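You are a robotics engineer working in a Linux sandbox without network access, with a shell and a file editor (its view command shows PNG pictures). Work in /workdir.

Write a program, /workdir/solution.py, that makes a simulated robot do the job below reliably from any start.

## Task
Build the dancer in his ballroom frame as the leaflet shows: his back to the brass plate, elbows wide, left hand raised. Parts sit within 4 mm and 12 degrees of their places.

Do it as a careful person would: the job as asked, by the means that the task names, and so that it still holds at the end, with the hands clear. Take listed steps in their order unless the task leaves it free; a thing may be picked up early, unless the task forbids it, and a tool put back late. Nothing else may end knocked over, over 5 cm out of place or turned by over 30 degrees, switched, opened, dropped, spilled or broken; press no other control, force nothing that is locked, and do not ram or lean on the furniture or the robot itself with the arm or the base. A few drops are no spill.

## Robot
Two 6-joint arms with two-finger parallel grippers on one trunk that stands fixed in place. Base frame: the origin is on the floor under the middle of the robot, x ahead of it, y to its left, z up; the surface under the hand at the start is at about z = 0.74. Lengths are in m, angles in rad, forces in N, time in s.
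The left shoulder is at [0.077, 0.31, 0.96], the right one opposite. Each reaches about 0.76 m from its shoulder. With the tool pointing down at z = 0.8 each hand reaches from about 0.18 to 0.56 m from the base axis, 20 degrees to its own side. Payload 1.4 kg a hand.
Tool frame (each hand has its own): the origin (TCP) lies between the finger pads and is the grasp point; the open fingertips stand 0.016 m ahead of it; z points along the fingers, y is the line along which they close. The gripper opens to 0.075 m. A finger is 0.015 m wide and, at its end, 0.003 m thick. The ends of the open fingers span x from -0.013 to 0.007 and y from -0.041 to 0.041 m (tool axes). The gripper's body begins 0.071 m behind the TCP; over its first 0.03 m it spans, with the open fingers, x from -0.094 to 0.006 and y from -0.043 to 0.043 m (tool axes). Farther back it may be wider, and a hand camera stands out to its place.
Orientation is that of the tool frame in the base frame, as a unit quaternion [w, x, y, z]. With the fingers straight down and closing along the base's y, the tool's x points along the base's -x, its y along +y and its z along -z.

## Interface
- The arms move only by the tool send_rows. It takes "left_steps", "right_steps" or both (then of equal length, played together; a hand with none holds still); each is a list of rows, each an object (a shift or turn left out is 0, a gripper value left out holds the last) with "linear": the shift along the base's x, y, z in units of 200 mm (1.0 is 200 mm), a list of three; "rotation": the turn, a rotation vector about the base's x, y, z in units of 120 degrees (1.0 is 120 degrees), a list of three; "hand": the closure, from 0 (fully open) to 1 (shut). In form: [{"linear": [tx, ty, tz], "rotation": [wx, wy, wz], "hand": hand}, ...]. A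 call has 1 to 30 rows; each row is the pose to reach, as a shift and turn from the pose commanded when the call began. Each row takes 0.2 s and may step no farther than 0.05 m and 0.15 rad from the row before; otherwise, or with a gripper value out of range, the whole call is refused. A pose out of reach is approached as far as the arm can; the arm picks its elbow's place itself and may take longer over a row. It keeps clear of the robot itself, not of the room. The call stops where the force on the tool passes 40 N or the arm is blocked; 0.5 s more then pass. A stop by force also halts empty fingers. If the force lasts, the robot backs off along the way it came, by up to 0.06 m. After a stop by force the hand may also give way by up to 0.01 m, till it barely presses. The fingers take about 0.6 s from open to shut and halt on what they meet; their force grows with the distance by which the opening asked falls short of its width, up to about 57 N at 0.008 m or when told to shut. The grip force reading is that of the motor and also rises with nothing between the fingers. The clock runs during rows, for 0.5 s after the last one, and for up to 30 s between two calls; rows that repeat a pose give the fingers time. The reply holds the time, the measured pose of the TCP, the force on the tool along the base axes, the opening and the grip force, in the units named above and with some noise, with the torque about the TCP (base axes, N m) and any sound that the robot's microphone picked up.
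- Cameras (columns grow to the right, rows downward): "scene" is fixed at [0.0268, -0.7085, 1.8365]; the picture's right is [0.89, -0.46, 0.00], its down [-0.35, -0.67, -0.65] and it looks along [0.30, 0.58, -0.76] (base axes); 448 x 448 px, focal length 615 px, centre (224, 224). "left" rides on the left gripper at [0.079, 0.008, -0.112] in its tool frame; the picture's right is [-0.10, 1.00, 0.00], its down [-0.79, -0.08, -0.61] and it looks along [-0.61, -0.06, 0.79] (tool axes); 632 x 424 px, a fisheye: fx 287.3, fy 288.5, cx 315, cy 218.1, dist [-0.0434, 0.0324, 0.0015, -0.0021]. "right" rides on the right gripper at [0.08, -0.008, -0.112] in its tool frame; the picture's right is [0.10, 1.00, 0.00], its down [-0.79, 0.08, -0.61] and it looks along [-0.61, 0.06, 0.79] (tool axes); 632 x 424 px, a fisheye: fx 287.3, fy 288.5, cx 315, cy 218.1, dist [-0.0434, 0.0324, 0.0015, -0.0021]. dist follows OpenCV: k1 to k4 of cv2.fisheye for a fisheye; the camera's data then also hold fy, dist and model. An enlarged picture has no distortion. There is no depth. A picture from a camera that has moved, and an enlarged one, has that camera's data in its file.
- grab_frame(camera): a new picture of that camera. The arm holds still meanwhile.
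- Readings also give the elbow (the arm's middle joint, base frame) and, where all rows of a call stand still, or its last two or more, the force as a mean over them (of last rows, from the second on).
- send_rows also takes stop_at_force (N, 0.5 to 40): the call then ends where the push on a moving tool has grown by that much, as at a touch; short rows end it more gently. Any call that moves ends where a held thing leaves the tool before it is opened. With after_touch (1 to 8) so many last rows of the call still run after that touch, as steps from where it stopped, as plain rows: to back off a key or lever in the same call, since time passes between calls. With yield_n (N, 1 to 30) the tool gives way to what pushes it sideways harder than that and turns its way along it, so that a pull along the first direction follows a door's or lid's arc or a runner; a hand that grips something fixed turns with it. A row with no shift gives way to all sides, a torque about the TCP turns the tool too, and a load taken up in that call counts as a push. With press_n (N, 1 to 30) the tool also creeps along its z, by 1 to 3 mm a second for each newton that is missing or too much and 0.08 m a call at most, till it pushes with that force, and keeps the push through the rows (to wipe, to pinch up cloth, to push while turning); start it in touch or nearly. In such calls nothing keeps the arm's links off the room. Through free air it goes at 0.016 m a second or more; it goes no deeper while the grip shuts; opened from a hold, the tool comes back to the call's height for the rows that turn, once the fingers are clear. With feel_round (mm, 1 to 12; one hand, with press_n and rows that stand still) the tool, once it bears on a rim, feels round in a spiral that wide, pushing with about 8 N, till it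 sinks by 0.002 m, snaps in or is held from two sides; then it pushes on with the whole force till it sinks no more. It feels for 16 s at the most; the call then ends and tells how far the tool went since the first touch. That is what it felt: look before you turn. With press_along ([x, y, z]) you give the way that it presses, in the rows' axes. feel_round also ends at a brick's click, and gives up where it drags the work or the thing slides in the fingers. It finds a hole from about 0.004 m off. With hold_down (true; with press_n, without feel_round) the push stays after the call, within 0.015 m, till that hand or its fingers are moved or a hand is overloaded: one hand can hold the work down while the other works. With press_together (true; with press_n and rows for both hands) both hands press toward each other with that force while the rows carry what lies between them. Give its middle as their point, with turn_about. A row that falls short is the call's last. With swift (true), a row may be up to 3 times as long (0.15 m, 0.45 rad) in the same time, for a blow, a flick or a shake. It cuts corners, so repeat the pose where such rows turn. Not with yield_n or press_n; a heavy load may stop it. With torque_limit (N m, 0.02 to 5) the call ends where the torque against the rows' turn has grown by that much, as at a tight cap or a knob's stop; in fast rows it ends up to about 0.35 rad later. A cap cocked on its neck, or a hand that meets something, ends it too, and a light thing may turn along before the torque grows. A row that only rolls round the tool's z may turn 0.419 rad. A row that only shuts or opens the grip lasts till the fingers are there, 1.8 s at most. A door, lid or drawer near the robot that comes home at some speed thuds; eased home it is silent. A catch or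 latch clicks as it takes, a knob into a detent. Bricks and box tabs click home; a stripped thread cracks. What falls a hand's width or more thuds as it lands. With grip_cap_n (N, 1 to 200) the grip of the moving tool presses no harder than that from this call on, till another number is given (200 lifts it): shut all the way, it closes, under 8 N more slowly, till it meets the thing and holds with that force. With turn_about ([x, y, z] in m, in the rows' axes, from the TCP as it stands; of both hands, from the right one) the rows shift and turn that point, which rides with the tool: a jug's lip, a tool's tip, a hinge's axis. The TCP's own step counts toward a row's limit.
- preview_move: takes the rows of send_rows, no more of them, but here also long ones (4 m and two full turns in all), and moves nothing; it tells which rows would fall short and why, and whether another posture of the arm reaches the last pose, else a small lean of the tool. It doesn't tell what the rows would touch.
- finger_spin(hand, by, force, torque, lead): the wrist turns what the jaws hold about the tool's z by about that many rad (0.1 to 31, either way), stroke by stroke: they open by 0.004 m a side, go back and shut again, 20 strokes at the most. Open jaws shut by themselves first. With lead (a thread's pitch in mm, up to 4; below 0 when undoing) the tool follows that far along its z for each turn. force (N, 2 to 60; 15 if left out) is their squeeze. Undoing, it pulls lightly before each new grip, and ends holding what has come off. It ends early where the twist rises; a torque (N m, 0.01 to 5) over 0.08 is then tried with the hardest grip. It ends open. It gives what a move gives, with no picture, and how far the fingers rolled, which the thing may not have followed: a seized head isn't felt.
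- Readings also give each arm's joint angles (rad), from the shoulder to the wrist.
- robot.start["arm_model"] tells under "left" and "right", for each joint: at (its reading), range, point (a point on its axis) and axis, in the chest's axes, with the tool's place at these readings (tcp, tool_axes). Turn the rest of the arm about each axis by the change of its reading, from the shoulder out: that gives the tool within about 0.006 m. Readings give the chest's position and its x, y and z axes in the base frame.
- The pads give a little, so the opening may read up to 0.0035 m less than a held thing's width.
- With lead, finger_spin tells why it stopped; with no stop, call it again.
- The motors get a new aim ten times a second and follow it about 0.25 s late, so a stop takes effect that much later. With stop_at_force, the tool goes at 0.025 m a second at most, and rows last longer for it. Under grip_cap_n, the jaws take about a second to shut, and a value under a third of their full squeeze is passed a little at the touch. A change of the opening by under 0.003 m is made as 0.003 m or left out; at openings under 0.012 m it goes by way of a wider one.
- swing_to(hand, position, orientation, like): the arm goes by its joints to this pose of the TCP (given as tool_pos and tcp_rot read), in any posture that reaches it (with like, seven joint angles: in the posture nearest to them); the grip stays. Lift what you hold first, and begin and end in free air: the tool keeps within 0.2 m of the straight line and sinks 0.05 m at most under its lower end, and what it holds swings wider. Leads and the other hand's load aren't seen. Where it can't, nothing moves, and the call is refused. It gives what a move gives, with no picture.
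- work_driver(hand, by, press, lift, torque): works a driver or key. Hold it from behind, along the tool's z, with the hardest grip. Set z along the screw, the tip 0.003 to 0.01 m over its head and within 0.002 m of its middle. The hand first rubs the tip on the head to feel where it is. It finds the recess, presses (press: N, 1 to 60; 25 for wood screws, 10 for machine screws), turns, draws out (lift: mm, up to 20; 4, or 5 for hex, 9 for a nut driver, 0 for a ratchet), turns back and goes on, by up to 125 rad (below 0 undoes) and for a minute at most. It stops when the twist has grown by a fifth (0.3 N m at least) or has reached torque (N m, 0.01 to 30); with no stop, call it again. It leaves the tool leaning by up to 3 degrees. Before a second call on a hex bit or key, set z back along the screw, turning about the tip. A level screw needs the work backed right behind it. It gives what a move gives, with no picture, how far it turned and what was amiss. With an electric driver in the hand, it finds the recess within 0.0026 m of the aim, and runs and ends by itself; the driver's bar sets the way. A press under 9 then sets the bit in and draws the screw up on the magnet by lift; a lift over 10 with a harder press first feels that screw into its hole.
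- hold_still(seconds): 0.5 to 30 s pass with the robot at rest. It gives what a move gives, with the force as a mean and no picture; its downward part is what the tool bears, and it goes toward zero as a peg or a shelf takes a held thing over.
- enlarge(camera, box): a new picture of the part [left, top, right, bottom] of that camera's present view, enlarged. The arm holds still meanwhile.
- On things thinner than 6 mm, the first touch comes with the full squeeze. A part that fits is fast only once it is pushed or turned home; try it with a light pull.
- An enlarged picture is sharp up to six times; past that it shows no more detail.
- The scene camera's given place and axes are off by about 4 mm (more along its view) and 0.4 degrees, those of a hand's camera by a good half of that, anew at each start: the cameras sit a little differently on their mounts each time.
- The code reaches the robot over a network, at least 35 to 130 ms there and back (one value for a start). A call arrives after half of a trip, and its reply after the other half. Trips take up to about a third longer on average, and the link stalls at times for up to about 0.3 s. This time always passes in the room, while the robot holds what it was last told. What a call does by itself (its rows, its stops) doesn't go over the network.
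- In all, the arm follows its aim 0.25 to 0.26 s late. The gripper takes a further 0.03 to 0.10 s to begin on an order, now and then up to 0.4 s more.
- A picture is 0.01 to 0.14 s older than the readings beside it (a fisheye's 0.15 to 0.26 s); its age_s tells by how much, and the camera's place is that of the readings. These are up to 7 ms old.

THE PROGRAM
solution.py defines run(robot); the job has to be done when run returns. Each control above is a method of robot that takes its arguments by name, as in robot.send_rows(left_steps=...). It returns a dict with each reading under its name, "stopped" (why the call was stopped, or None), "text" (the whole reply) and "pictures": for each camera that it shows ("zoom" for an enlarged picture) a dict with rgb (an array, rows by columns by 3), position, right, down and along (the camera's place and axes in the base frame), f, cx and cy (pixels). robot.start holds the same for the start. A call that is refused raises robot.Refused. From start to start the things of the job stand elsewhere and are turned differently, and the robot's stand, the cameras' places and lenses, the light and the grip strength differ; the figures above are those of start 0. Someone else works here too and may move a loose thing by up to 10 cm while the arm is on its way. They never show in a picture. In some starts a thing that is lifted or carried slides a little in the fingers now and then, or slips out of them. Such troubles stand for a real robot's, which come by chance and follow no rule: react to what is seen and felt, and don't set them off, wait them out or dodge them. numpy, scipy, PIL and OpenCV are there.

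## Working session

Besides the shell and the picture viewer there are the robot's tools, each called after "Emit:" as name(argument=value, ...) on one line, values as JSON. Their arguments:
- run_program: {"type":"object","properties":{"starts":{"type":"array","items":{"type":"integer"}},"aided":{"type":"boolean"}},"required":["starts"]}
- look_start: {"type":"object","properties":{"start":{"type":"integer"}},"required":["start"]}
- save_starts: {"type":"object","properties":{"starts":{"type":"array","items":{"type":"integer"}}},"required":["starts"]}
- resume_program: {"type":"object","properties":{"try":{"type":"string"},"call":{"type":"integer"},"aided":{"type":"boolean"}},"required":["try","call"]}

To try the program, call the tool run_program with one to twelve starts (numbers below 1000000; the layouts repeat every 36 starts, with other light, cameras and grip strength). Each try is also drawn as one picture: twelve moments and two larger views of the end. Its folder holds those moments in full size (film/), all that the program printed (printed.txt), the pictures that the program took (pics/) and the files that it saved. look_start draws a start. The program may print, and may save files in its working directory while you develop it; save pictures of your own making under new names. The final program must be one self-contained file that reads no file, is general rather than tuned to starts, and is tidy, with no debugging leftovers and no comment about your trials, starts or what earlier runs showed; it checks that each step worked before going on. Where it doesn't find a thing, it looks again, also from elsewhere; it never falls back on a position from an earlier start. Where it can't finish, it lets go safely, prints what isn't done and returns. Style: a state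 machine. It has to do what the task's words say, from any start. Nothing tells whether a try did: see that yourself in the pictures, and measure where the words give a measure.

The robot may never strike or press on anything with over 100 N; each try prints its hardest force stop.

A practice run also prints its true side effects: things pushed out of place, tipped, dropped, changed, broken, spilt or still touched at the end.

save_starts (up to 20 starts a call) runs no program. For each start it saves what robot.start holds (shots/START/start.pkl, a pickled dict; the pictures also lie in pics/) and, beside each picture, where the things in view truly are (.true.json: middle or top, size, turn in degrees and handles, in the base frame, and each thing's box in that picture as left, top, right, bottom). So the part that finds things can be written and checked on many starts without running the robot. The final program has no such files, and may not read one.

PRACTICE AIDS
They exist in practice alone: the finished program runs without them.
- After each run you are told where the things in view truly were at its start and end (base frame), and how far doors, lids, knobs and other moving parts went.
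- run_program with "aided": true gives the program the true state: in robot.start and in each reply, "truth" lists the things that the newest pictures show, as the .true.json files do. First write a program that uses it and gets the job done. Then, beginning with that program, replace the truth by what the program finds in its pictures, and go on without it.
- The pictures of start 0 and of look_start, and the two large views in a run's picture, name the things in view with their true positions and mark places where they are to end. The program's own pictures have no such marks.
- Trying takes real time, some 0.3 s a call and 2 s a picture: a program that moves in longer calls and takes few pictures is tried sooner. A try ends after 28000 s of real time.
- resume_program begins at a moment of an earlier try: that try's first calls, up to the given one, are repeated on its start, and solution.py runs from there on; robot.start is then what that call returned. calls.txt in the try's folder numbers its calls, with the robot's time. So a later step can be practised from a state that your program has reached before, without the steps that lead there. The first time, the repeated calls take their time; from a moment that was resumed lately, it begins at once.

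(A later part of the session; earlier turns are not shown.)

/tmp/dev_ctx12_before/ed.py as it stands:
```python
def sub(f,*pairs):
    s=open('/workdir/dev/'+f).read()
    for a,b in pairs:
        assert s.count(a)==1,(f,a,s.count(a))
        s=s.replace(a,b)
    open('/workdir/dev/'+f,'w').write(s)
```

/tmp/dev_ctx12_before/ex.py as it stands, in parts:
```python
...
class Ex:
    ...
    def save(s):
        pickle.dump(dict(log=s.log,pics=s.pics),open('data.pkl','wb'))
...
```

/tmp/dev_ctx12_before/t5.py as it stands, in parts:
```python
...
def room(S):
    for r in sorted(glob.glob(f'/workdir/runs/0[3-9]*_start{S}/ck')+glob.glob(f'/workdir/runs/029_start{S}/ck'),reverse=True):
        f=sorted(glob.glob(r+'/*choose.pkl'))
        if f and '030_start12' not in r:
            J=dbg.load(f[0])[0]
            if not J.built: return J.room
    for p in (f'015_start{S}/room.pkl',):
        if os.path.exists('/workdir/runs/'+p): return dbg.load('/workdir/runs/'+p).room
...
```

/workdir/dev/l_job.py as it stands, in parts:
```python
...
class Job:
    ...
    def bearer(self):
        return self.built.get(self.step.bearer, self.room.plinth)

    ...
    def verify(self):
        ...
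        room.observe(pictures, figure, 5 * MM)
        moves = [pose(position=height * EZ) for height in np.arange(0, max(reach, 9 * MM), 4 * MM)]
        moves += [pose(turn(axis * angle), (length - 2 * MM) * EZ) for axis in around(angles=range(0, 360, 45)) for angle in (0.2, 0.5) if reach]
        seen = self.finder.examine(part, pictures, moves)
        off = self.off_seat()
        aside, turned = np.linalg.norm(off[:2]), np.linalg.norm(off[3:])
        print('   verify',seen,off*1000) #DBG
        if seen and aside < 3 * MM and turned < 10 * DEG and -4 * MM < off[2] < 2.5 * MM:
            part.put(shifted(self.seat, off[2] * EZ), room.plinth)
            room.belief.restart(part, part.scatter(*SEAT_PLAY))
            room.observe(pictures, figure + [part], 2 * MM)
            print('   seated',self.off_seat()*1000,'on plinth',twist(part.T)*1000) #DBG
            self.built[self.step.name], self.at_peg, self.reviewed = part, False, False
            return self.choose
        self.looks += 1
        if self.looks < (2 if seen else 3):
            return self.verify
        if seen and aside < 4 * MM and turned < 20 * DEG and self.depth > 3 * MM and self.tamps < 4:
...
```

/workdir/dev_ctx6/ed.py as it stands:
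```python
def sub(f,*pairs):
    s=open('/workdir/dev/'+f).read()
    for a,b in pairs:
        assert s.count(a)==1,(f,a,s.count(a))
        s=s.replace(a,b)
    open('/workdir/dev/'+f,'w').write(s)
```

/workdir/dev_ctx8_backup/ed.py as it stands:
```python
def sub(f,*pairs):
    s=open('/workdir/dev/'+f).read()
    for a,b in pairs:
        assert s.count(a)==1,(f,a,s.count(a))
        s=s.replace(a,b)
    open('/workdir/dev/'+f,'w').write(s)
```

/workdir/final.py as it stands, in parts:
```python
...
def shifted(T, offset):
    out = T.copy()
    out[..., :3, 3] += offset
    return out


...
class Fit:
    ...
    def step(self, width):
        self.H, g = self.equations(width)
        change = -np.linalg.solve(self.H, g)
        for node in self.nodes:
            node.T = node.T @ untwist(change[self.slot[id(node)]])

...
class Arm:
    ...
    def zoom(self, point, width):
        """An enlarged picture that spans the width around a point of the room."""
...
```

View /workdir/pics/t.png

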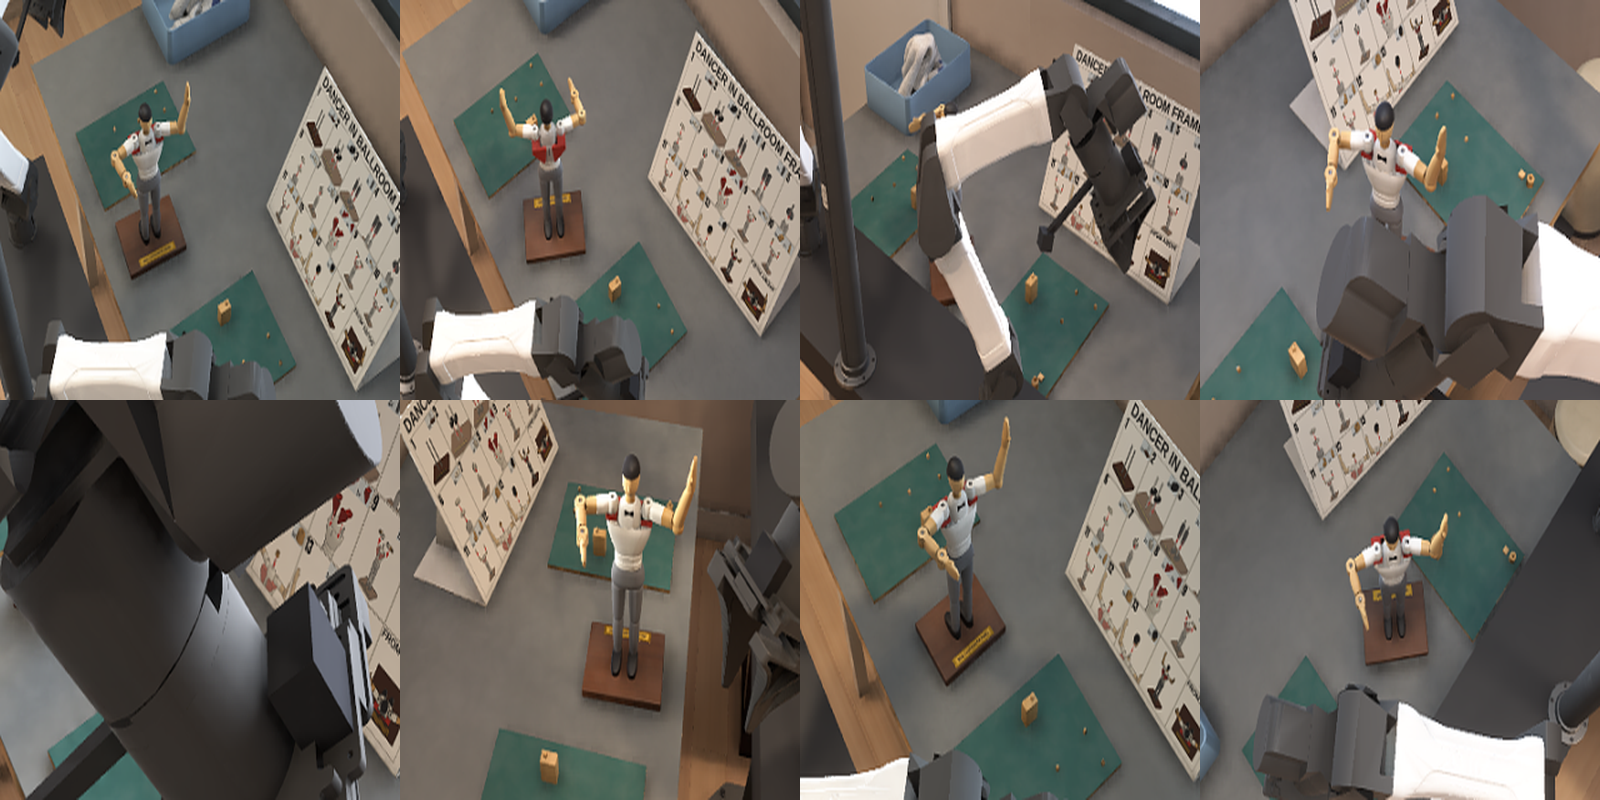

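```bash
cd /workdir; cat shots/0/pics/*scene*.true.json | head -c 3500; ls shots/0 shots/0/pics; ls pics | head -80
```

```text
{"time_s": 0.0, "things": [{"name": "figure plinth", "centre": [0.384, 0.175, 0.822], "size": [0.16, 0.125, 0.164], "yaw": -106.0, "tilt": 0, "foot_top_z": [0.74, 0.904], "box": [175, 164, 211, 247]}, {"name": "toy shoe", "centre": [0.278, 0.451, 0.753], "size": [0.021, 0.051, 0.014], "yaw": -116.0, "tilt": 16, "foot_top_z": [0.739, 0.768], "box": [91, 154, 112, 164]}, {"name": "toy shoe", "centre": [0.339, 0.007, 0.755], "size": [0.021, 0.051, 0.014], "yaw": -5.0, "tilt": 0, "foot_top_z": [0.748, 0.762], "box": [193, 265, 206, 286]}, {"name": "pelvis block", "centre": [0.54, 0.38, 0.785], "size": [0.062, 0.037, 0.074], "yaw": -90.0, "tilt": 0, "foot_top_z": [0.748, 0.822], "box": [197, 121, 212, 144]}, {"name": "chest block", "centre": [0.54, -0.025, 0.795], "size": [0.081, 0.041, 0.094], "yaw": -90.0, "tilt": 0, "foot_top_z": [0.748, 0.842], "box": [274, 223, 302, 261]}, {"name": "waist ring", "centre": [0.368, 0.556, 0.751], "size": [0.049, 0.033, 0.011], "yaw": 71.0, "tilt": 14, "foot_top_z": [0.739, 0.763], "box": [113, 118, 126, 130]}, {"name": "waist ring", "centre": [0.277, -0.161, 0.751], "size": [0.049, 0.033, 0.011], "yaw": -46.0, "tilt": 17, "foot_top_z": [0.738, 0.765], "box": [196, 340, 221, 358]}, {"name": "left scapula", "centre": [0.44, 0.348, 0.754], "size": [0.034, 0.036, 0.038], "yaw": -11.0, "tilt": 45, "foot_top_z": [0.727, 0.781], "box": [165, 154, 183, 170]}, {"name": "right scapula", "centre": [0.457, -0.018, 0.775], "size": [0.034, 0.036, 0.038], "yaw": -90.0, "tilt": 0, "foot_top_z": [0.756, 0.794]}, {"name": "upper arm", "centre": [0.388, 0.392, 0.757], "size": [0.076, 0.022, 0.018], "yaw": 90.0, "tilt": 0, "foot_top_z":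 [0.748, 0.766], "box": [142, 147, 159, 169]}, {"name": "upper arm", "centre": [0.388, -0.027, 0.757], "size": [0.076, 0.022, 0.018], "yaw": -90.0, "tilt": 0, "foot_top_z": [0.748, 0.766], "box": [216, 262, 238, 292]}, {"name": "raised forearm", "centre": [0.459, 0.464, 0.777], "size": [0.028, 0.019, 0.059], "yaw": -169.0, "tilt": 0, "foot_top_z": [0.748, 0.807], "box": [158, 118, 170, 136]}, {"name": "level forearm", "centre": [0.352, -0.214, 0.749], "size": [0.067, 0.019, 0.018], "yaw": -6.0, "tilt": 0, "foot_top_z": [0.74, 0.758], "box": [239, 347, 271, 363]}, {"name": "raised hand", "centre": [0.459, 0.541, 0.766], "size": [0.014, 0.026, 0.037], "yaw": 88.0, "tilt": 0, "foot_top_z": [0.748, 0.785], "box": [148, 107, 157, 120]}, {"name": "level hand", "centre": [0.422, -0.187, 0.758], "size": [0.05, 0.019, 0.024], "yaw": 45.0, "tilt": 38, "foot_top_z": [0.733, 0.784], "box": [272, 315, 283, 339]}, {"name": "neck ring", "centre": [0.377, 0.463, 0.753], "size": [0.017, 0.017, 0.011], "yaw": -58.0, "tilt": 0, "foot_top_z": [0.748, 0.759], "box": [133, 139, 139, 147]}]}shots/0:
pics
start.pkl

shots/0/pics:
000_left.json
000_left.png
000_left.true.json
000_right.json
000_right.png
000_right.true.json
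000_scene.json
000_scene.png
000_scene.true.json
f0.png
f1.png
f11.png
f17.png
f3.png
f6.png
hands.png
scenes.png
t.png
t1.png
```

View /workdir/runs/037_start13/film.png

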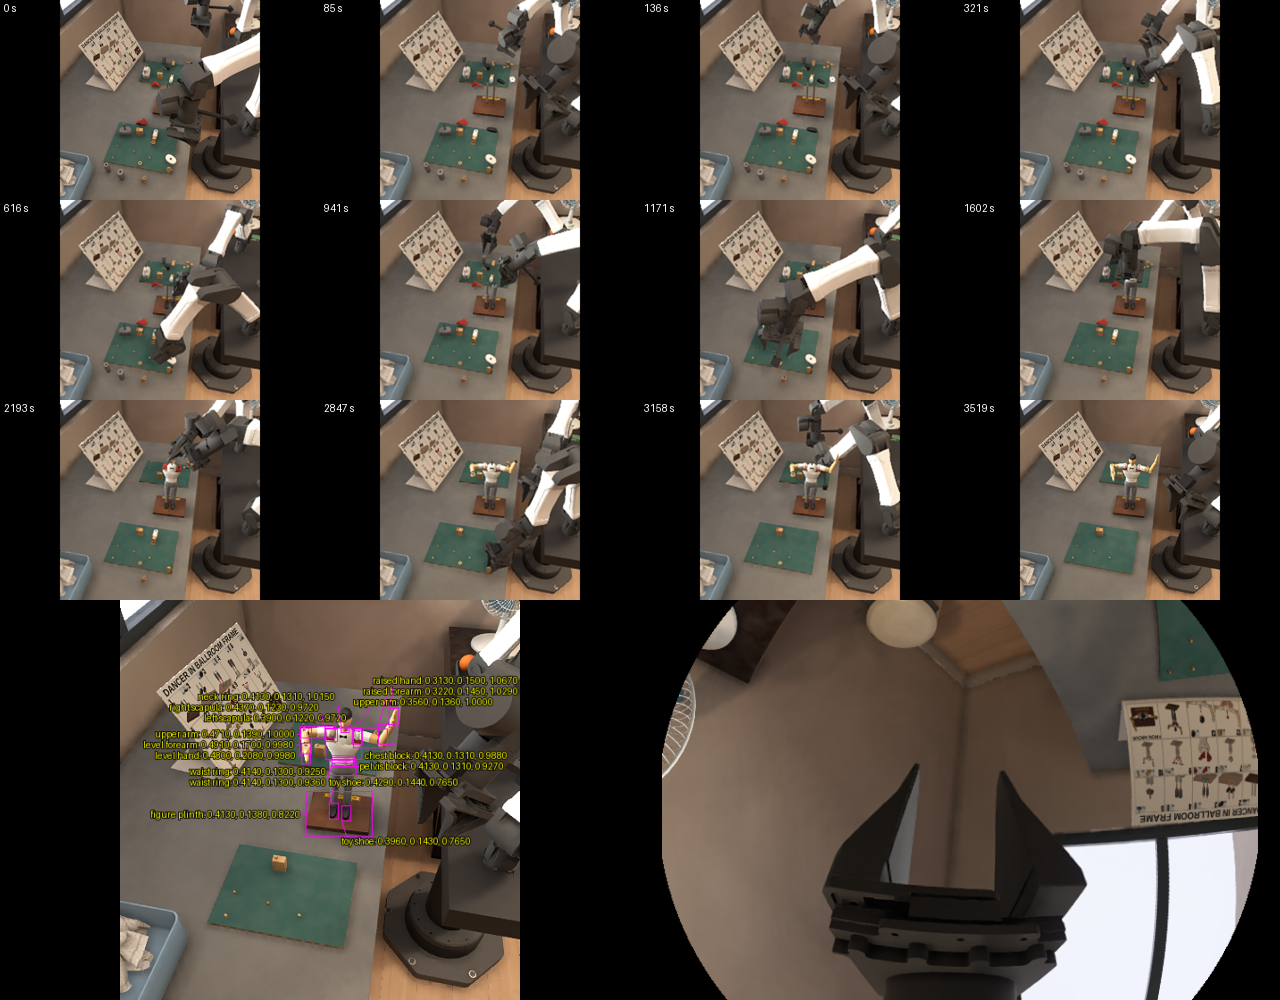

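```bash
cd /workdir; ls runs/006_start12/pics | grep png | head -20; python - <<'EOF'
from PIL import Image
import glob
fs=sorted(glob.glob('runs/006_start12/pics/*.png'))
print(len(fs))
for f in fs[:18]: print(f, Image.open(f).size)
EOF
```

```text
000_left.png
000_right.png
000_scene.png
002_right.png
003_zoom.png
004_zoom.png
005_zoom.png
006_zoom.png
007_zoom.png
008_zoom.png
009_zoom.png
010_zoom.png
011_zoom.png
012_zoom.png
013_zoom.png
014_zoom.png
018_right.png
019_zoom.png
021_right.png
022_zoom.png
47
runs/006_start12/pics/000_left.png (632, 424)
runs/006_start12/pics/000_right.png (632, 424)
runs/006_start12/pics/000_scene.png (448, 448)
runs/006_start12/pics/002_right.png (632, 424)
runs/006_start12/pics/003_zoom.png (632, 632)
runs/006_start12/pics/004_zoom.png (632, 632)
runs/006_start12/pics/005_zoom.png (632, 632)
runs/006_start12/pics/006_zoom.png (632, 632)
runs/006_start12/pics/007_zoom.png (632, 632)
runs/006_start12/pics/008_zoom.png (632, 632)
runs/006_start12/pics/009_zoom.png (632, 632)
runs/006_start12/pics/010_zoom.png (632, 632)
runs/006_start12/pics/011_zoom.png (632, 632)
runs/006_start12/pics/012_zoom.png (632, 632)
runs/006_start12/pics/013_zoom.png (632, 632)
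runs/006_start12/pics/014_zoom.png (632, 632)
runs/006_start12/pics/018_right.png (632, 424)
runs/006_start12/pics/019_zoom.png (632, 632)
```

```bash
cd /workdir; python - <<'EOF'
from PIL import Image
o=Image.new('RGB',(632*3,632*2))
for i,k in enumerate(range(3,9)): o.paste(Image.open(f'runs/006_start12/pics/{k:03d}_zoom.png'),(i%3*632,i//3*632))
o.save('pics/t.png')
o=Image.new('RGB',(632*3,632*2))
for i,k in enumerate(range(9,15)): o.paste(Image.open(f'runs/006_start12/pics/{k:03d}_zoom.png'),(i%3*632,i//3*632))
o.save('pics/t1.png')
EOF
```

```text
(no output)
```

View /workdir/pics/t.png

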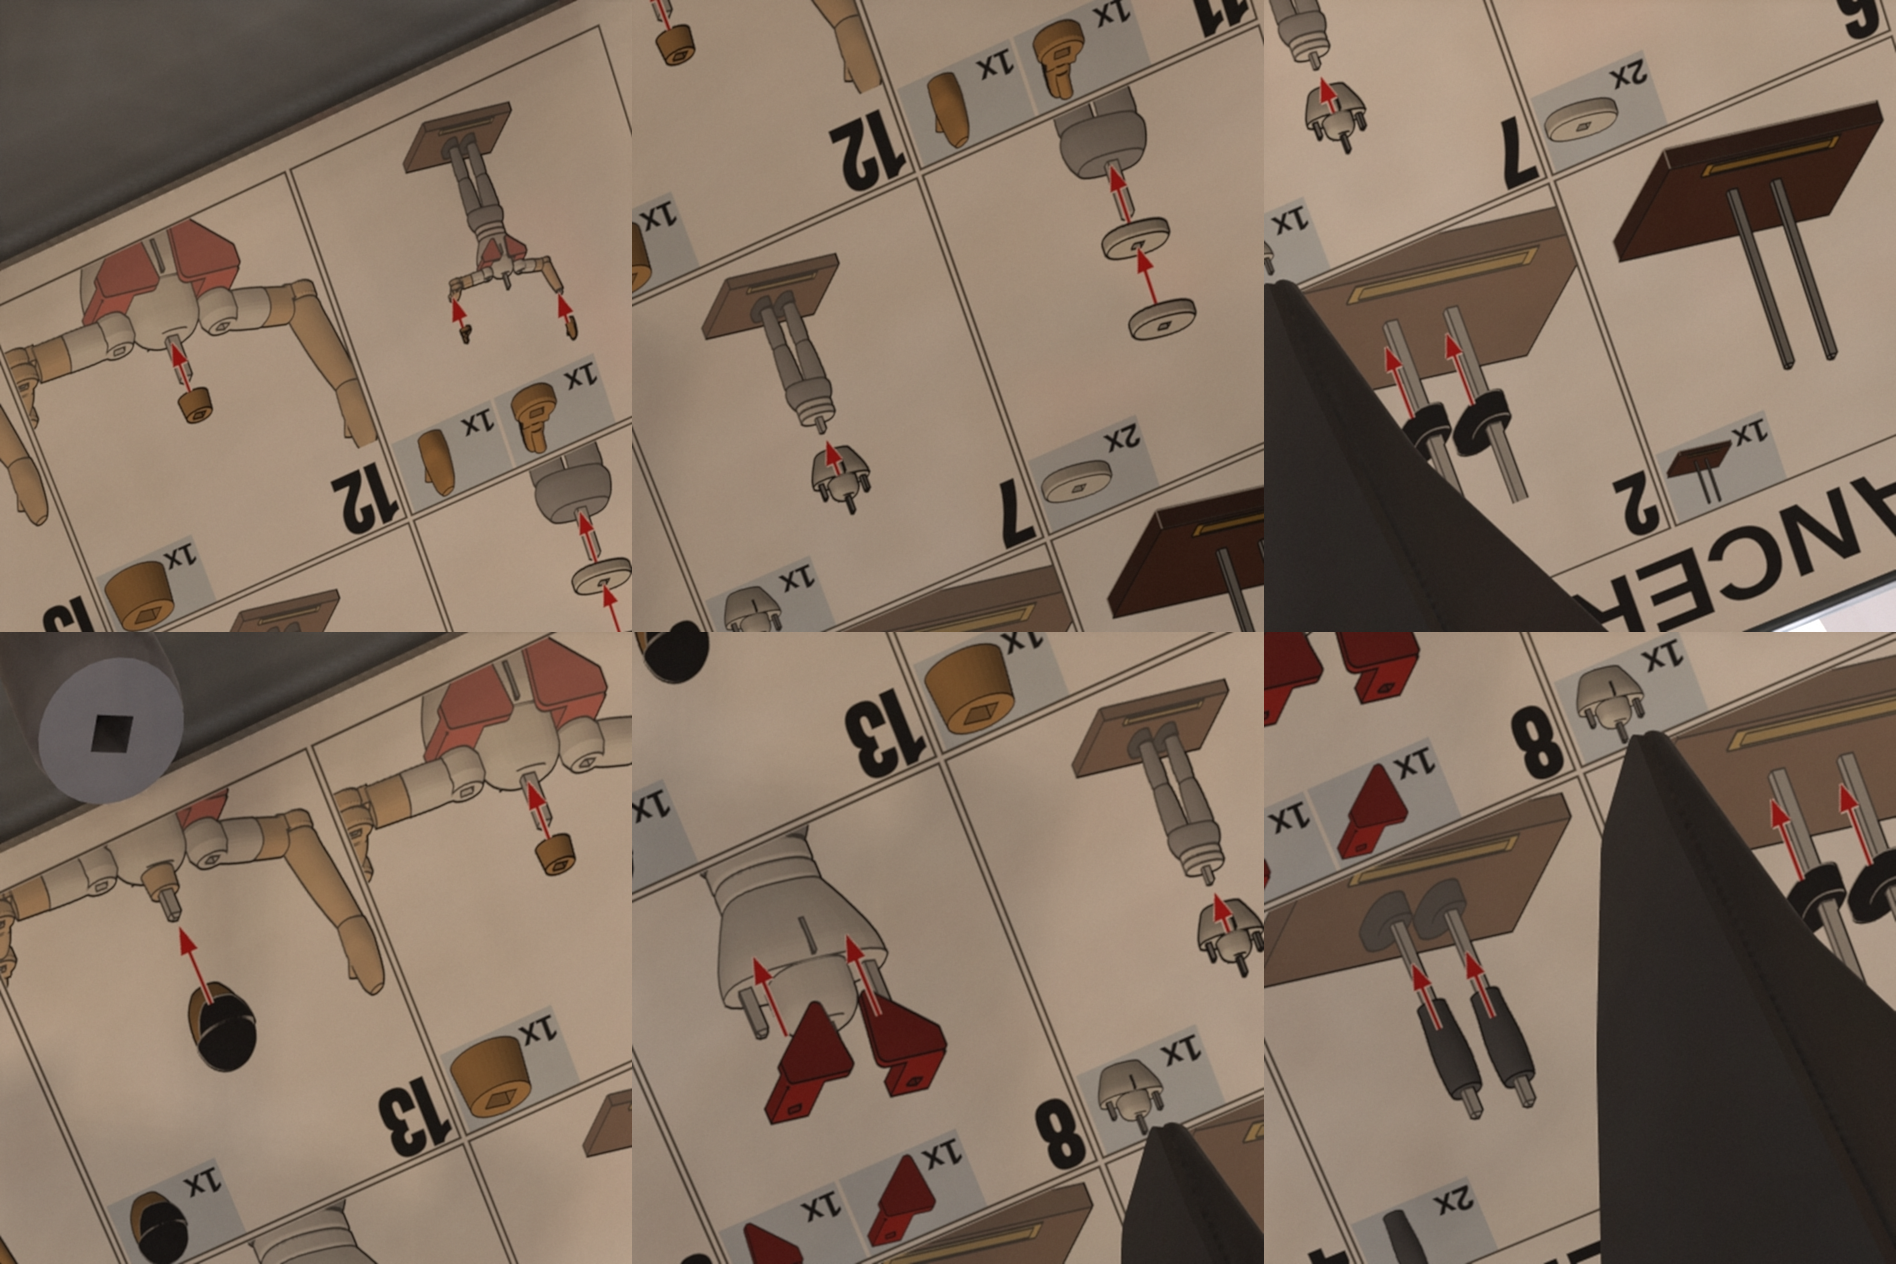

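View /workdir/pics/t1.png

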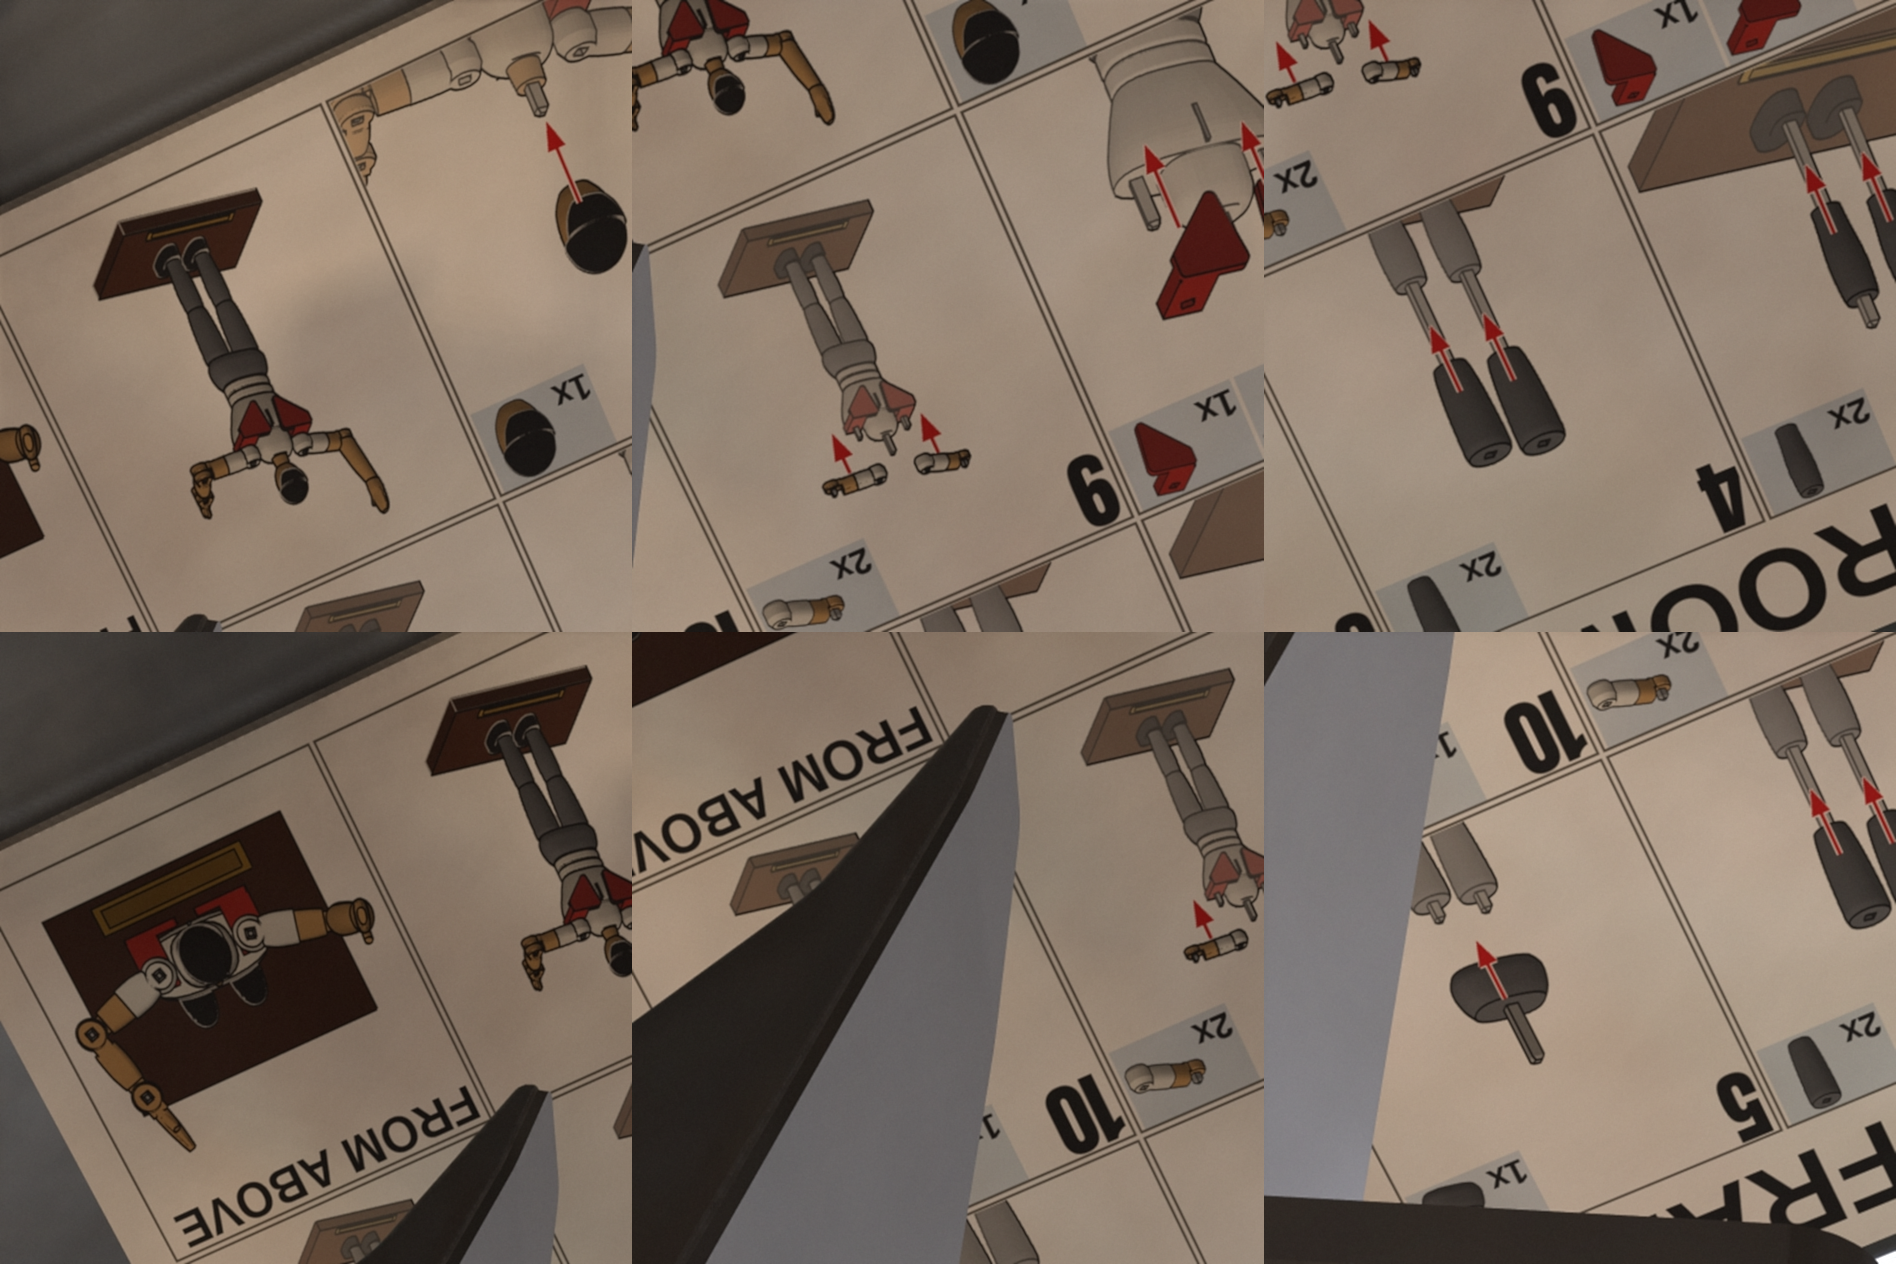

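```bash
cd /workdir; cat > dev/rv.py <<'EOF'
"""the last enlarged pictures (review) of runs -> pics/t.png"""
import sys,glob
from PIL import Image,ImageDraw
runs=sys.argv[1:];S=474
o=Image.new('RGB',(S*4,S*((len(runs)+1)//2)))
for i,r in enumerate(runs):
    fs=sorted(glob.glob(f'/workdir/runs/{r}/pics/*zoom.png'),key=lambda f:int(f.split('/')[-1].split('_')[0]))[-2:]
    for j,f in enumerate(fs):
        im=Image.open(f);im.thumbnail((S,S));ImageDraw.Draw(im).text((4,4),r+' '+f.split('/')[-1],fill='yellow');o.paste(im,((i%2*2+j)*S,i//2*S))
o.save('/workdir/pics/t.png')
EOF
python dev/rv.py 037_start10 037_start12 037_start13 037_start17; ls runs/037_start13/pics | wc -l; ls runs/037_start13/pics | tail -5; du -sh runs; df -h . | tail -1
```

```text
1468
991_zoom.png
992_zoom.json
992_zoom.png
996_right.json
996_right.png
22G	runs
/dev/vda        252G   24G   58G  29% /
```

View /workdir/pics/t.png

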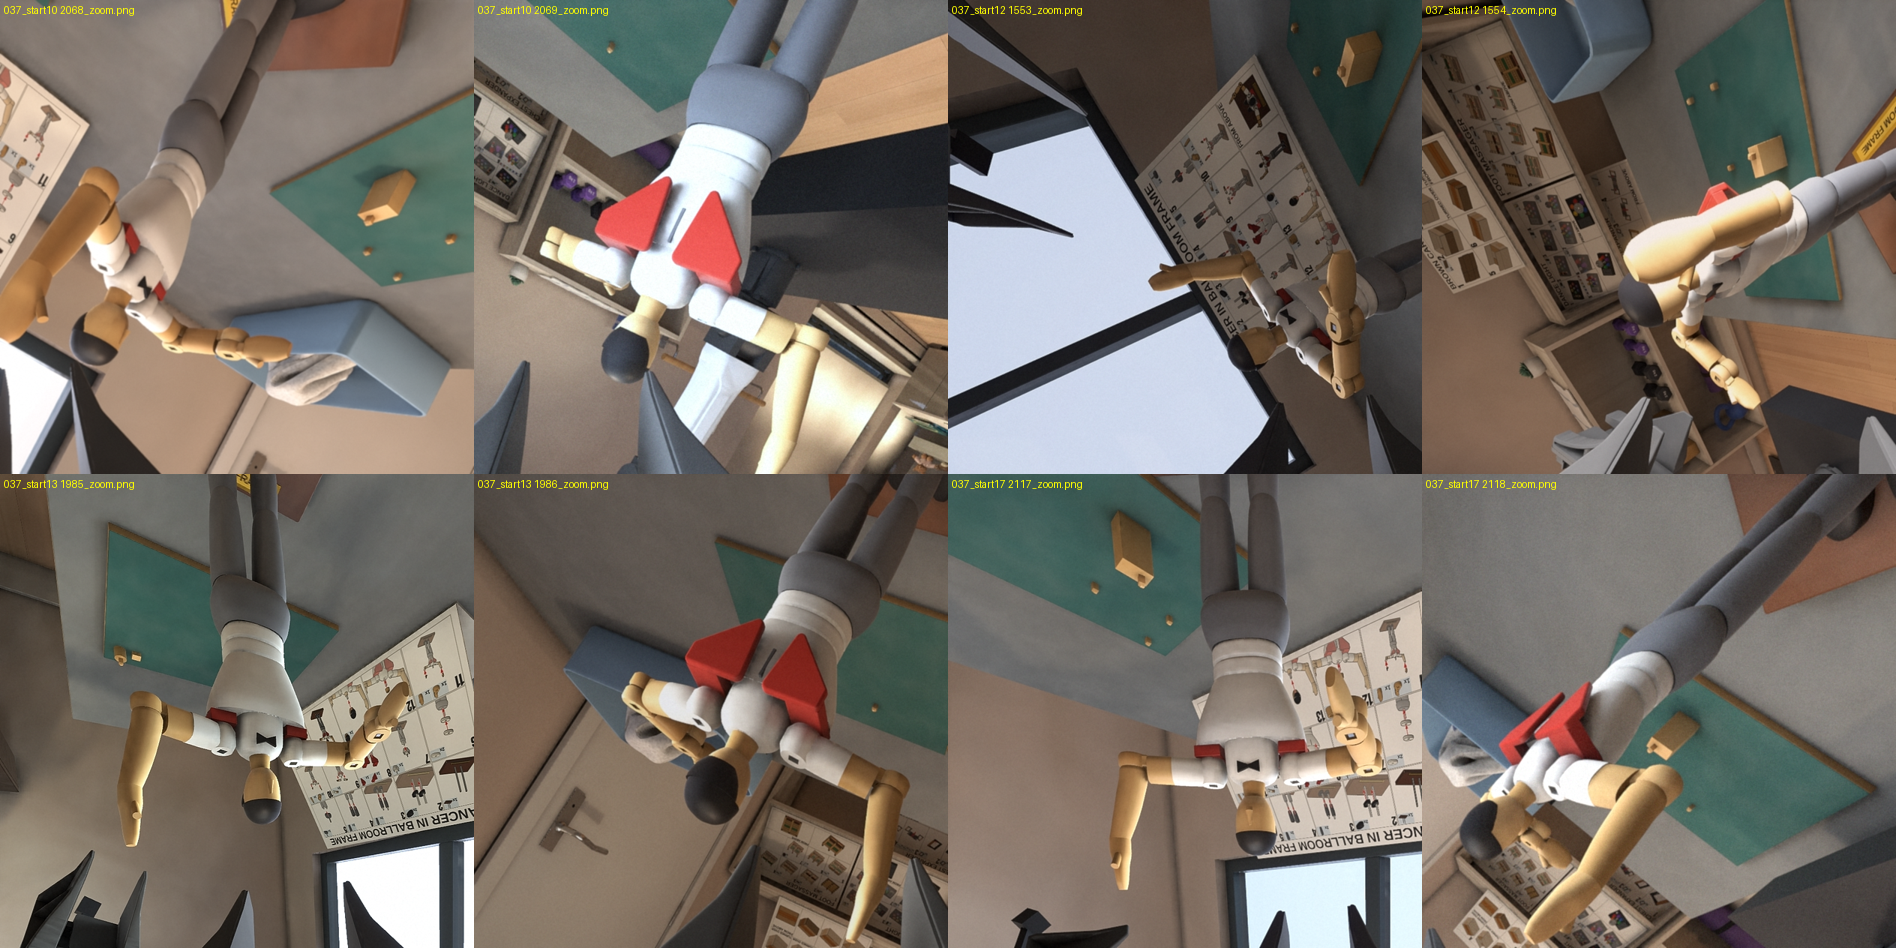

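```bash
cd /workdir/dev; rm -rf /tmp/dev_ctx13_before; cp -r /workdir/dev /tmp/dev_ctx13_before; python - <<'EOF'
from ed import sub
sub('l_job.py',("""            part.put(shifted(self.seat, off[2] * EZ), room.plinth)
""","""            # Later seats are reckoned from this part, so a symmetric one counts as turned the leaflet's way.
            part.put(shifted(self.bearer.pose @ self.step.seat, off[2] * EZ), room.plinth)
"""))
EOF
grep -n "pelvis" /workdir/runs/037_start10/log.txt | head -60 | cut -c1-200; awk '/CARRY pelvis/{f=1} f{print; n++} n>45{exit}' /workdir/runs/037_start10/log.txt | cut -c1-220
```

```text
13:   found pelvis attempt 0 share 0.76 [559.  294.8 781.5]
304:[684 t=1165 real=2153 cpu=221 mem=413] APPROACH pelvis left seat c0.3 w8 rel2
306:   examine 2 pelvis 0.78/133 0.78/133 2 best 0.78 moved [ -0.8   0.9   0.    6.5  -0.3 -19.3]
307:[696 t=1192 real=2174 cpu=222 mem=413] TAKE pelvis 
309:[703 t=1207 real=2187 cpu=223 mem=413] GAUGE pelvis 
310:   examine 2 pelvis 0.76/89 0.75/88 2 best 0.76 moved [ 0.1  0.3 -0.3 10.2 -4.1 15.4]
311:[706 t=1208 real=2190 cpu=223 mem=413] DECIDE pelvis 
312:[706 t=1208 real=2190 cpu=223 mem=413] CARRY pelvis left seat c0.1 w8 rel2
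313:   peg 2 pelvis:0.80 plinth:0.69 thigh:0.72 thigh:0.69 finger:0.82 finger:0.82 off [ 0.6 -1.8 30.2 -7.9 -9.7 -8.3] hold [ -0.2   0.   -0.2 -11.5   9.8  -5.9]
314:[715 t=1226 real=2213 cpu=224 mem=413] ALIGN pelvis 
316:   peg 2 pelvis:0.79 plinth:0.71 thigh:0.67 thigh:0.69 finger:0.86 finger:0.85 off [ 0.3  3.  20.1 19.5  1.6 -3.4] hold [ -0.1  -0.   -0.1 -15.5   7.8  -7.2]
318:   peg 2 pelvis:0.77 plinth:0.70 thigh:0.66 thigh:0.77 finger:0.85 finger:0.85 off [ 0.7  2.2 14.8 13.1  1.5 -1.9] hold [ -0.1  -0.1  -0.1 -16.5  10.   -7.5]
319:[723 t=1236 real=2230 cpu=224 mem=413] THREAD pelvis 
321:   peg 2 pelvis:0.76 thigh:0.61 thigh:0.73 finger:0.86 finger:0.87 off [-0.3  0.3  8.1 10.2  2.9 -1.5] hold [ -0.2  -0.    0.  -18.8  11.6  -8.5]
322:pelvis: the part or its peg is not where it should be
323:[730 t=1252 real=2255 cpu=225 mem=413] RECOVER pelvis 
324:   examine 2 pelvis 0.77/106 0.77/104 2 best 0.77 moved [ 0.1 -0.6 -0.2 -2.1 -1.3 -4.7]
327:[745 t=1272 real=2288 cpu=226 mem=413] GAUGE pelvis 
328:   examine 2 pelvis 0.82/119 0.81/117 2 best 0.82 moved [  0.2  -1.5  -0.2 -16.2  -1.2  -5.5]
329:[747 t=1272 real=2291 cpu=226 mem=413] DECIDE pelvis 
330:[747 t=1272 real=2291 cpu=226 mem=413] CARRY pelvis left seat c0.1 w8 rel2
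332:   peg 2 pelvis:0.80 plinth:0.71 thigh:0.74 thigh:0.70 finger:0.83 finger:0.84 off [-0.1  1.3 30.1 25.8  4.3 -2.6] hold [ 0.  -0.  -0.1 -2.2 -9.3  0.5]
333:[757 t=1285 real=2320 cpu=227 mem=413] ALIGN pelvis 
335:   peg 2 pelvis:0.79 plinth:0.68 thigh:0.71 thigh:0.69 finger:0.84 finger:0.84 off [ 0.1  1.6 22.1 17.8  2.  -1. ] hold [ 0.  -0.1  0.  -4.1 -8.8  0.2]
337:   peg 2 pelvis:0.79 plinth:0.80 thigh:0.68 thigh:0.76 finger:0.83 finger:0.87 off [ 0.1  0.8 17.4 17.   1.1  3. ] hold [-0.  -0.1  0.  -4.8 -9.2  0.3]
338:[765 t=1296 real=2343 cpu=228 mem=413] THREAD pelvis 
340:   peg 2 pelvis:0.78 thigh:0.62 thigh:0.77 finger:0.79 finger:0.85 off [-0.1  0.2  9.5 11.3  0.8  2.8] hold [ 0.1 -0.1 -0.1 -5.4 -8.2 -0.4]
341:pelvis: the part or its peg is not where it should be
342:[773 t=1315 real=2384 cpu=228 mem=413] RECOVER pelvis 
343:   examine 2 pelvis 0.79/113 0.78/111 2 best 0.79 moved [ 0.  -0.5 -0.2 -0.6  0.7 -9.3]
346:[788 t=1334 real=2426 cpu=229 mem=413] GAUGE pelvis 
347:   examine 2 pelvis 0.80/102 0.81/103 2 best 0.80 moved [ -0.1  -2.2  -0.1 -33.8  -0.1  -1. ]
348:[790 t=1334 real=2430 cpu=229 mem=413] DECIDE pelvis 
349:[790 t=1334 real=2430 cpu=229 mem=413] CARRY pelvis left seat c0.1 w8 rel2
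351:   peg 2 pelvis:0.79 plinth:0.70 thigh:0.75 thigh:0.71 finger:0.82 finger:0.87 off [ 0.6  1.  30.9 19.6  2.9 -2.4] hold [ 0.   0.  -0.3 -6.4 -2.4 -1.7]
352:[801 t=1351 real=2459 cpu=231 mem=413] ALIGN pelvis 
354:   peg 2 pelvis:0.81 plinth:0.78 thigh:0.75 thigh:0.71 finger:0.81 finger:0.85 off [ 0.1  1.5 22.3 12.4  0.9  4.3] hold [-0.   0.  -0.1 -4.3  1.  -0.7]
356:   peg 2 pelvis:0.80 plinth:0.76 thigh:0.72 thigh:0.71 finger:0.82 finger:0.85 off [-0.5  1.  18.  13.2  0.9 -1.6] hold [-0.   0.  -0.  -4.4  4.8 -0.7]
357:[809 t=1362 real=2479 cpu=231 mem=413] THREAD pelvis 
361:   peg 2 pelvis:0.79 thigh:0.66 thigh:0.77 finger:0.83 finger:0.86 off [-0.3  0.2  9.3 16.9 -2.2 -0.2] hold [-0.1  0.  -0.1 -3.8  7.8 -1.6]
362:pelvis: the part or its peg is not where it should be
363:[815 t=1372 real=2504 cpu=231 mem=413] RECOVER pelvis 
364:   examine 2 pelvis 0.80/128 0.78/125 2 best 0.80 moved [  0.3  -2.   -0.2 -31.2   0.7   6.8]
367:[830 t=1392 real=2547 cpu=232 mem=413] SET_ASIDE pelvis 
368:[830 t=1392 real=2548 cpu=233 mem=413] PUT_DOWN pelvis left table c0.0 w8 rel0
370:[844 t=1431 real=2604 cpu=234 mem=413] DECIDE pelvis 
371:[844 t=1431 real=2604 cpu=234 mem=413] APPROACH pelvis left seat c0.5 w8 rel2
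373:   examine 2 pelvis 0.76/137 0.77/139 2 best 0.76 moved [ 1.   0.8 -1.2 -2.3 -0.  10.7]
374:[855 t=1447 real=2626 cpu=236 mem=413] TAKE pelvis 
376:[862 t=1463 real=2645 cpu=236 mem=413] GAUGE pelvis 
377:   examine 2 pelvis 0.77/111 0.76/109 2 best 0.77 moved [  0.1  -1.3   0.5   5.6  -5.  -17.4]
378:[865 t=1464 real=2650 cpu=236 mem=413] DECIDE pelvis 
379:[865 t=1464 real=2651 cpu=236 mem=413] CARRY pelvis left seat c2.1 w8 rel2
380:   peg 2 pelvis:0.83 plinth:0.72 thigh:0.75 thigh:0.69 finger:0.92 finger:0.87 off [ 1.2  0.6 29.7 14.8  5.6  1.2] hold [-0.1  0.   0.1 -1.6 -0.4  1.4]
381:[877 t=1490 real=2689 cpu=238 mem=413] ALIGN pelvis 
383:   peg 2 pelvis:0.82 plinth:0.68 thigh:0.74 thigh:0.69 finger:0.92 finger:0.90 off [-0.1  1.6 22.3 15.4  2.4 -1.1] hold [-0.   0.   0.1 -2.3 -0.1  1.2]
385:   peg 2 pelvis:0.83 plinth:0.82 thigh:0.71 thigh:0.75 finger:0.92 finger:0.90 off [-0.3  1.6 17.3 12.7  1.8 -0.6] hold [ 0.1  0.   0.1 -2.6  0.7  0.8]
386:[885 t=1501 real=2707 cpu=238 mem=413] THREAD pelvis 
388:   peg 2 pelvis:0.82 thigh:0.65 thigh:0.74 finger:0.87 finger:0.89 off [-0.2 -0.1  9.3 10.5  2.7 -1.5] hold [ 0.1 -0.   0.2 -4.4 -1.8  0.6]
389:pelvis: the part or its peg is not where it should be
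[706 t=1208 real=2190 cpu=223 mem=413] CARRY pelvis left seat c0.1 w8 rel2
   peg 2 pelvis:0.80 plinth:0.69 thigh:0.72 thigh:0.69 finger:0.82 finger:0.82 off [ 0.6 -1.8 30.2 -7.9 -9.7 -8.3] hold [ -0.2   0.   -0.2 -11.5   9.8  -5.9]
[715 t=1226 real=2213 cpu=224 mem=413] ALIGN pelvis 
   glided [-0.5  2.9 20.5 16.9  1.  -0.8]
   peg 2 pelvis:0.79 plinth:0.71 thigh:0.67 thigh:0.69 finger:0.86 finger:0.85 off [ 0.3  3.  20.1 19.5  1.6 -3.4] hold [ -0.1  -0.   -0.1 -15.5   7.8  -7.2]
   glided [ 0.5  2.5 14.9 15.1  1.2 -2. ]
   peg 2 pelvis:0.77 plinth:0.70 thigh:0.66 thigh:0.77 finger:0.85 finger:0.85 off [ 0.7  2.2 14.8 13.1  1.5 -1.9] hold [ -0.1  -0.1  -0.1 -16.5  10.   -7.5]
[723 t=1236 real=2230 cpu=224 mem=413] THREAD pelvis 
   tap [ 0.2  0.4 -6.3 11.5  2.2 -0.7]
   peg 2 pelvis:0.76 thigh:0.61 thigh:0.73 finger:0.86 finger:0.87 off [-0.3  0.3  8.1 10.2  2.9 -1.5] hold [ -0.2  -0.    0.  -18.8  11.6  -8.5]
pelvis: the part or its peg is not where it should be
[730 t=1252 real=2255 cpu=225 mem=413] RECOVER pelvis 
   examine 2 pelvis 0.77/106 0.77/104 2 best 0.77 moved [ 0.1 -0.6 -0.2 -2.1 -1.3 -4.7]
   unwedge True [ 0.   0.   0.  11.8  3.8 -6.5]
   drawn plinth 0.7636532482817968 0.7546613437843583 [-0.1  0.7 -0.9]
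[745 t=1272 real=2288 cpu=226 mem=413] GAUGE pelvis 
   examine 2 pelvis 0.82/119 0.81/117 2 best 0.82 moved [  0.2  -1.5  -0.2 -16.2  -1.2  -5.5]
[747 t=1272 real=2291 cpu=226 mem=413] DECIDE pelvis 
[747 t=1272 real=2291 cpu=226 mem=413] CARRY pelvis left seat c0.1 w8 rel2
   anchor left 1 42 0.58 0.59 [0. 0.]
   peg 2 pelvis:0.80 plinth:0.71 thigh:0.74 thigh:0.70 finger:0.83 finger:0.84 off [-0.1  1.3 30.1 25.8  4.3 -2.6] hold [ 0.  -0.  -0.1 -2.2 -9.3  0.5]
[757 t=1285 real=2320 cpu=227 mem=413] ALIGN pelvis 
   glided [-0.2  1.7 21.9 17.6  0.8 -0.1]
   peg 2 pelvis:0.79 plinth:0.68 thigh:0.71 thigh:0.69 finger:0.84 finger:0.84 off [ 0.1  1.6 22.1 17.8  2.  -1. ] hold [ 0.  -0.1  0.  -4.1 -8.8  0.2]
   glided [ 0.2  1.  17.8 16.3  0.9  1.8]
   peg 2 pelvis:0.79 plinth:0.80 thigh:0.68 thigh:0.76 finger:0.83 finger:0.87 off [ 0.1  0.8 17.4 17.   1.1  3. ] hold [-0.  -0.1  0.  -4.8 -9.2  0.3]
[765 t=1296 real=2343 cpu=228 mem=413] THREAD pelvis 
   tap [ 0.6  0.4 -5.4 12.1  1.1  1.6]
   peg 2 pelvis:0.78 thigh:0.62 thigh:0.77 finger:0.79 finger:0.85 off [-0.1  0.2  9.5 11.3  0.8  2.8] hold [ 0.1 -0.1 -0.1 -5.4 -8.2 -0.4]
pelvis: the part or its peg is not where it should be
[773 t=1315 real=2384 cpu=228 mem=413] RECOVER pelvis 
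   examine 2 pelvis 0.79/113 0.78/111 2 best 0.79 moved [ 0.  -0.5 -0.2 -0.6  0.7 -9.3]
   unwedge True [ 0.   0.   0.   9.3  1.3 -0.5]
   drawn plinth 0.7789219801848299 0.7622006890631368 [-0.4  1.6 -0.8]
[788 t=1334 real=2426 cpu=229 mem=413] GAUGE pelvis 
   examine 2 pelvis 0.80/102 0.81/103 2 best 0.80 moved [ -0.1  -2.2  -0.1 -33.8  -0.1  -1. ]
[790 t=1334 real=2430 cpu=229 mem=413] DECIDE pelvis 
[790 t=1334 real=2430 cpu=229 mem=413] CARRY pelvis left seat c0.1 w8 rel2
   anchor left 1 42 0.57 0.60 [0. 0.]
   peg 2 pelvis:0.79 plinth:0.70 thigh:0.75 thigh:0.71 finger:0.82 finger:0.87 off [ 0.6  1.  30.9 19.6  2.9 -2.4] hold [ 0.   0.  -0.3 -6.4 -2.4 -1.7]
[801 t=1351 real=2459 cpu=231 mem=413] ALIGN pelvis 
   glided [-0.6  1.5 22.4 14.   1.8  2.6]
   peg 2 pelvis:0.81 plinth:0.78 thigh:0.75 thigh:0.71 finger:0.81 finger:0.85 off [ 0.1  1.5 22.3 12.4  0.9  4.3] hold [-0.   0.  -0.1 -4.3  1.  -0.7]
   glided [-0.6  1.  18.  16.   0.8 -2.1]
   peg 2 pelvis:0.80 plinth:0.76 thigh:0.72 thigh:0.71 finger:0.82 finger:0.85 off [-0.5  1.  18.  13.2  0.9 -1.6] hold [-0.   0.  -0.  -4.4  4.8 -0.7]
[809 t=1362 real=2479 cpu=231 mem=413] THREAD pelvis 
```

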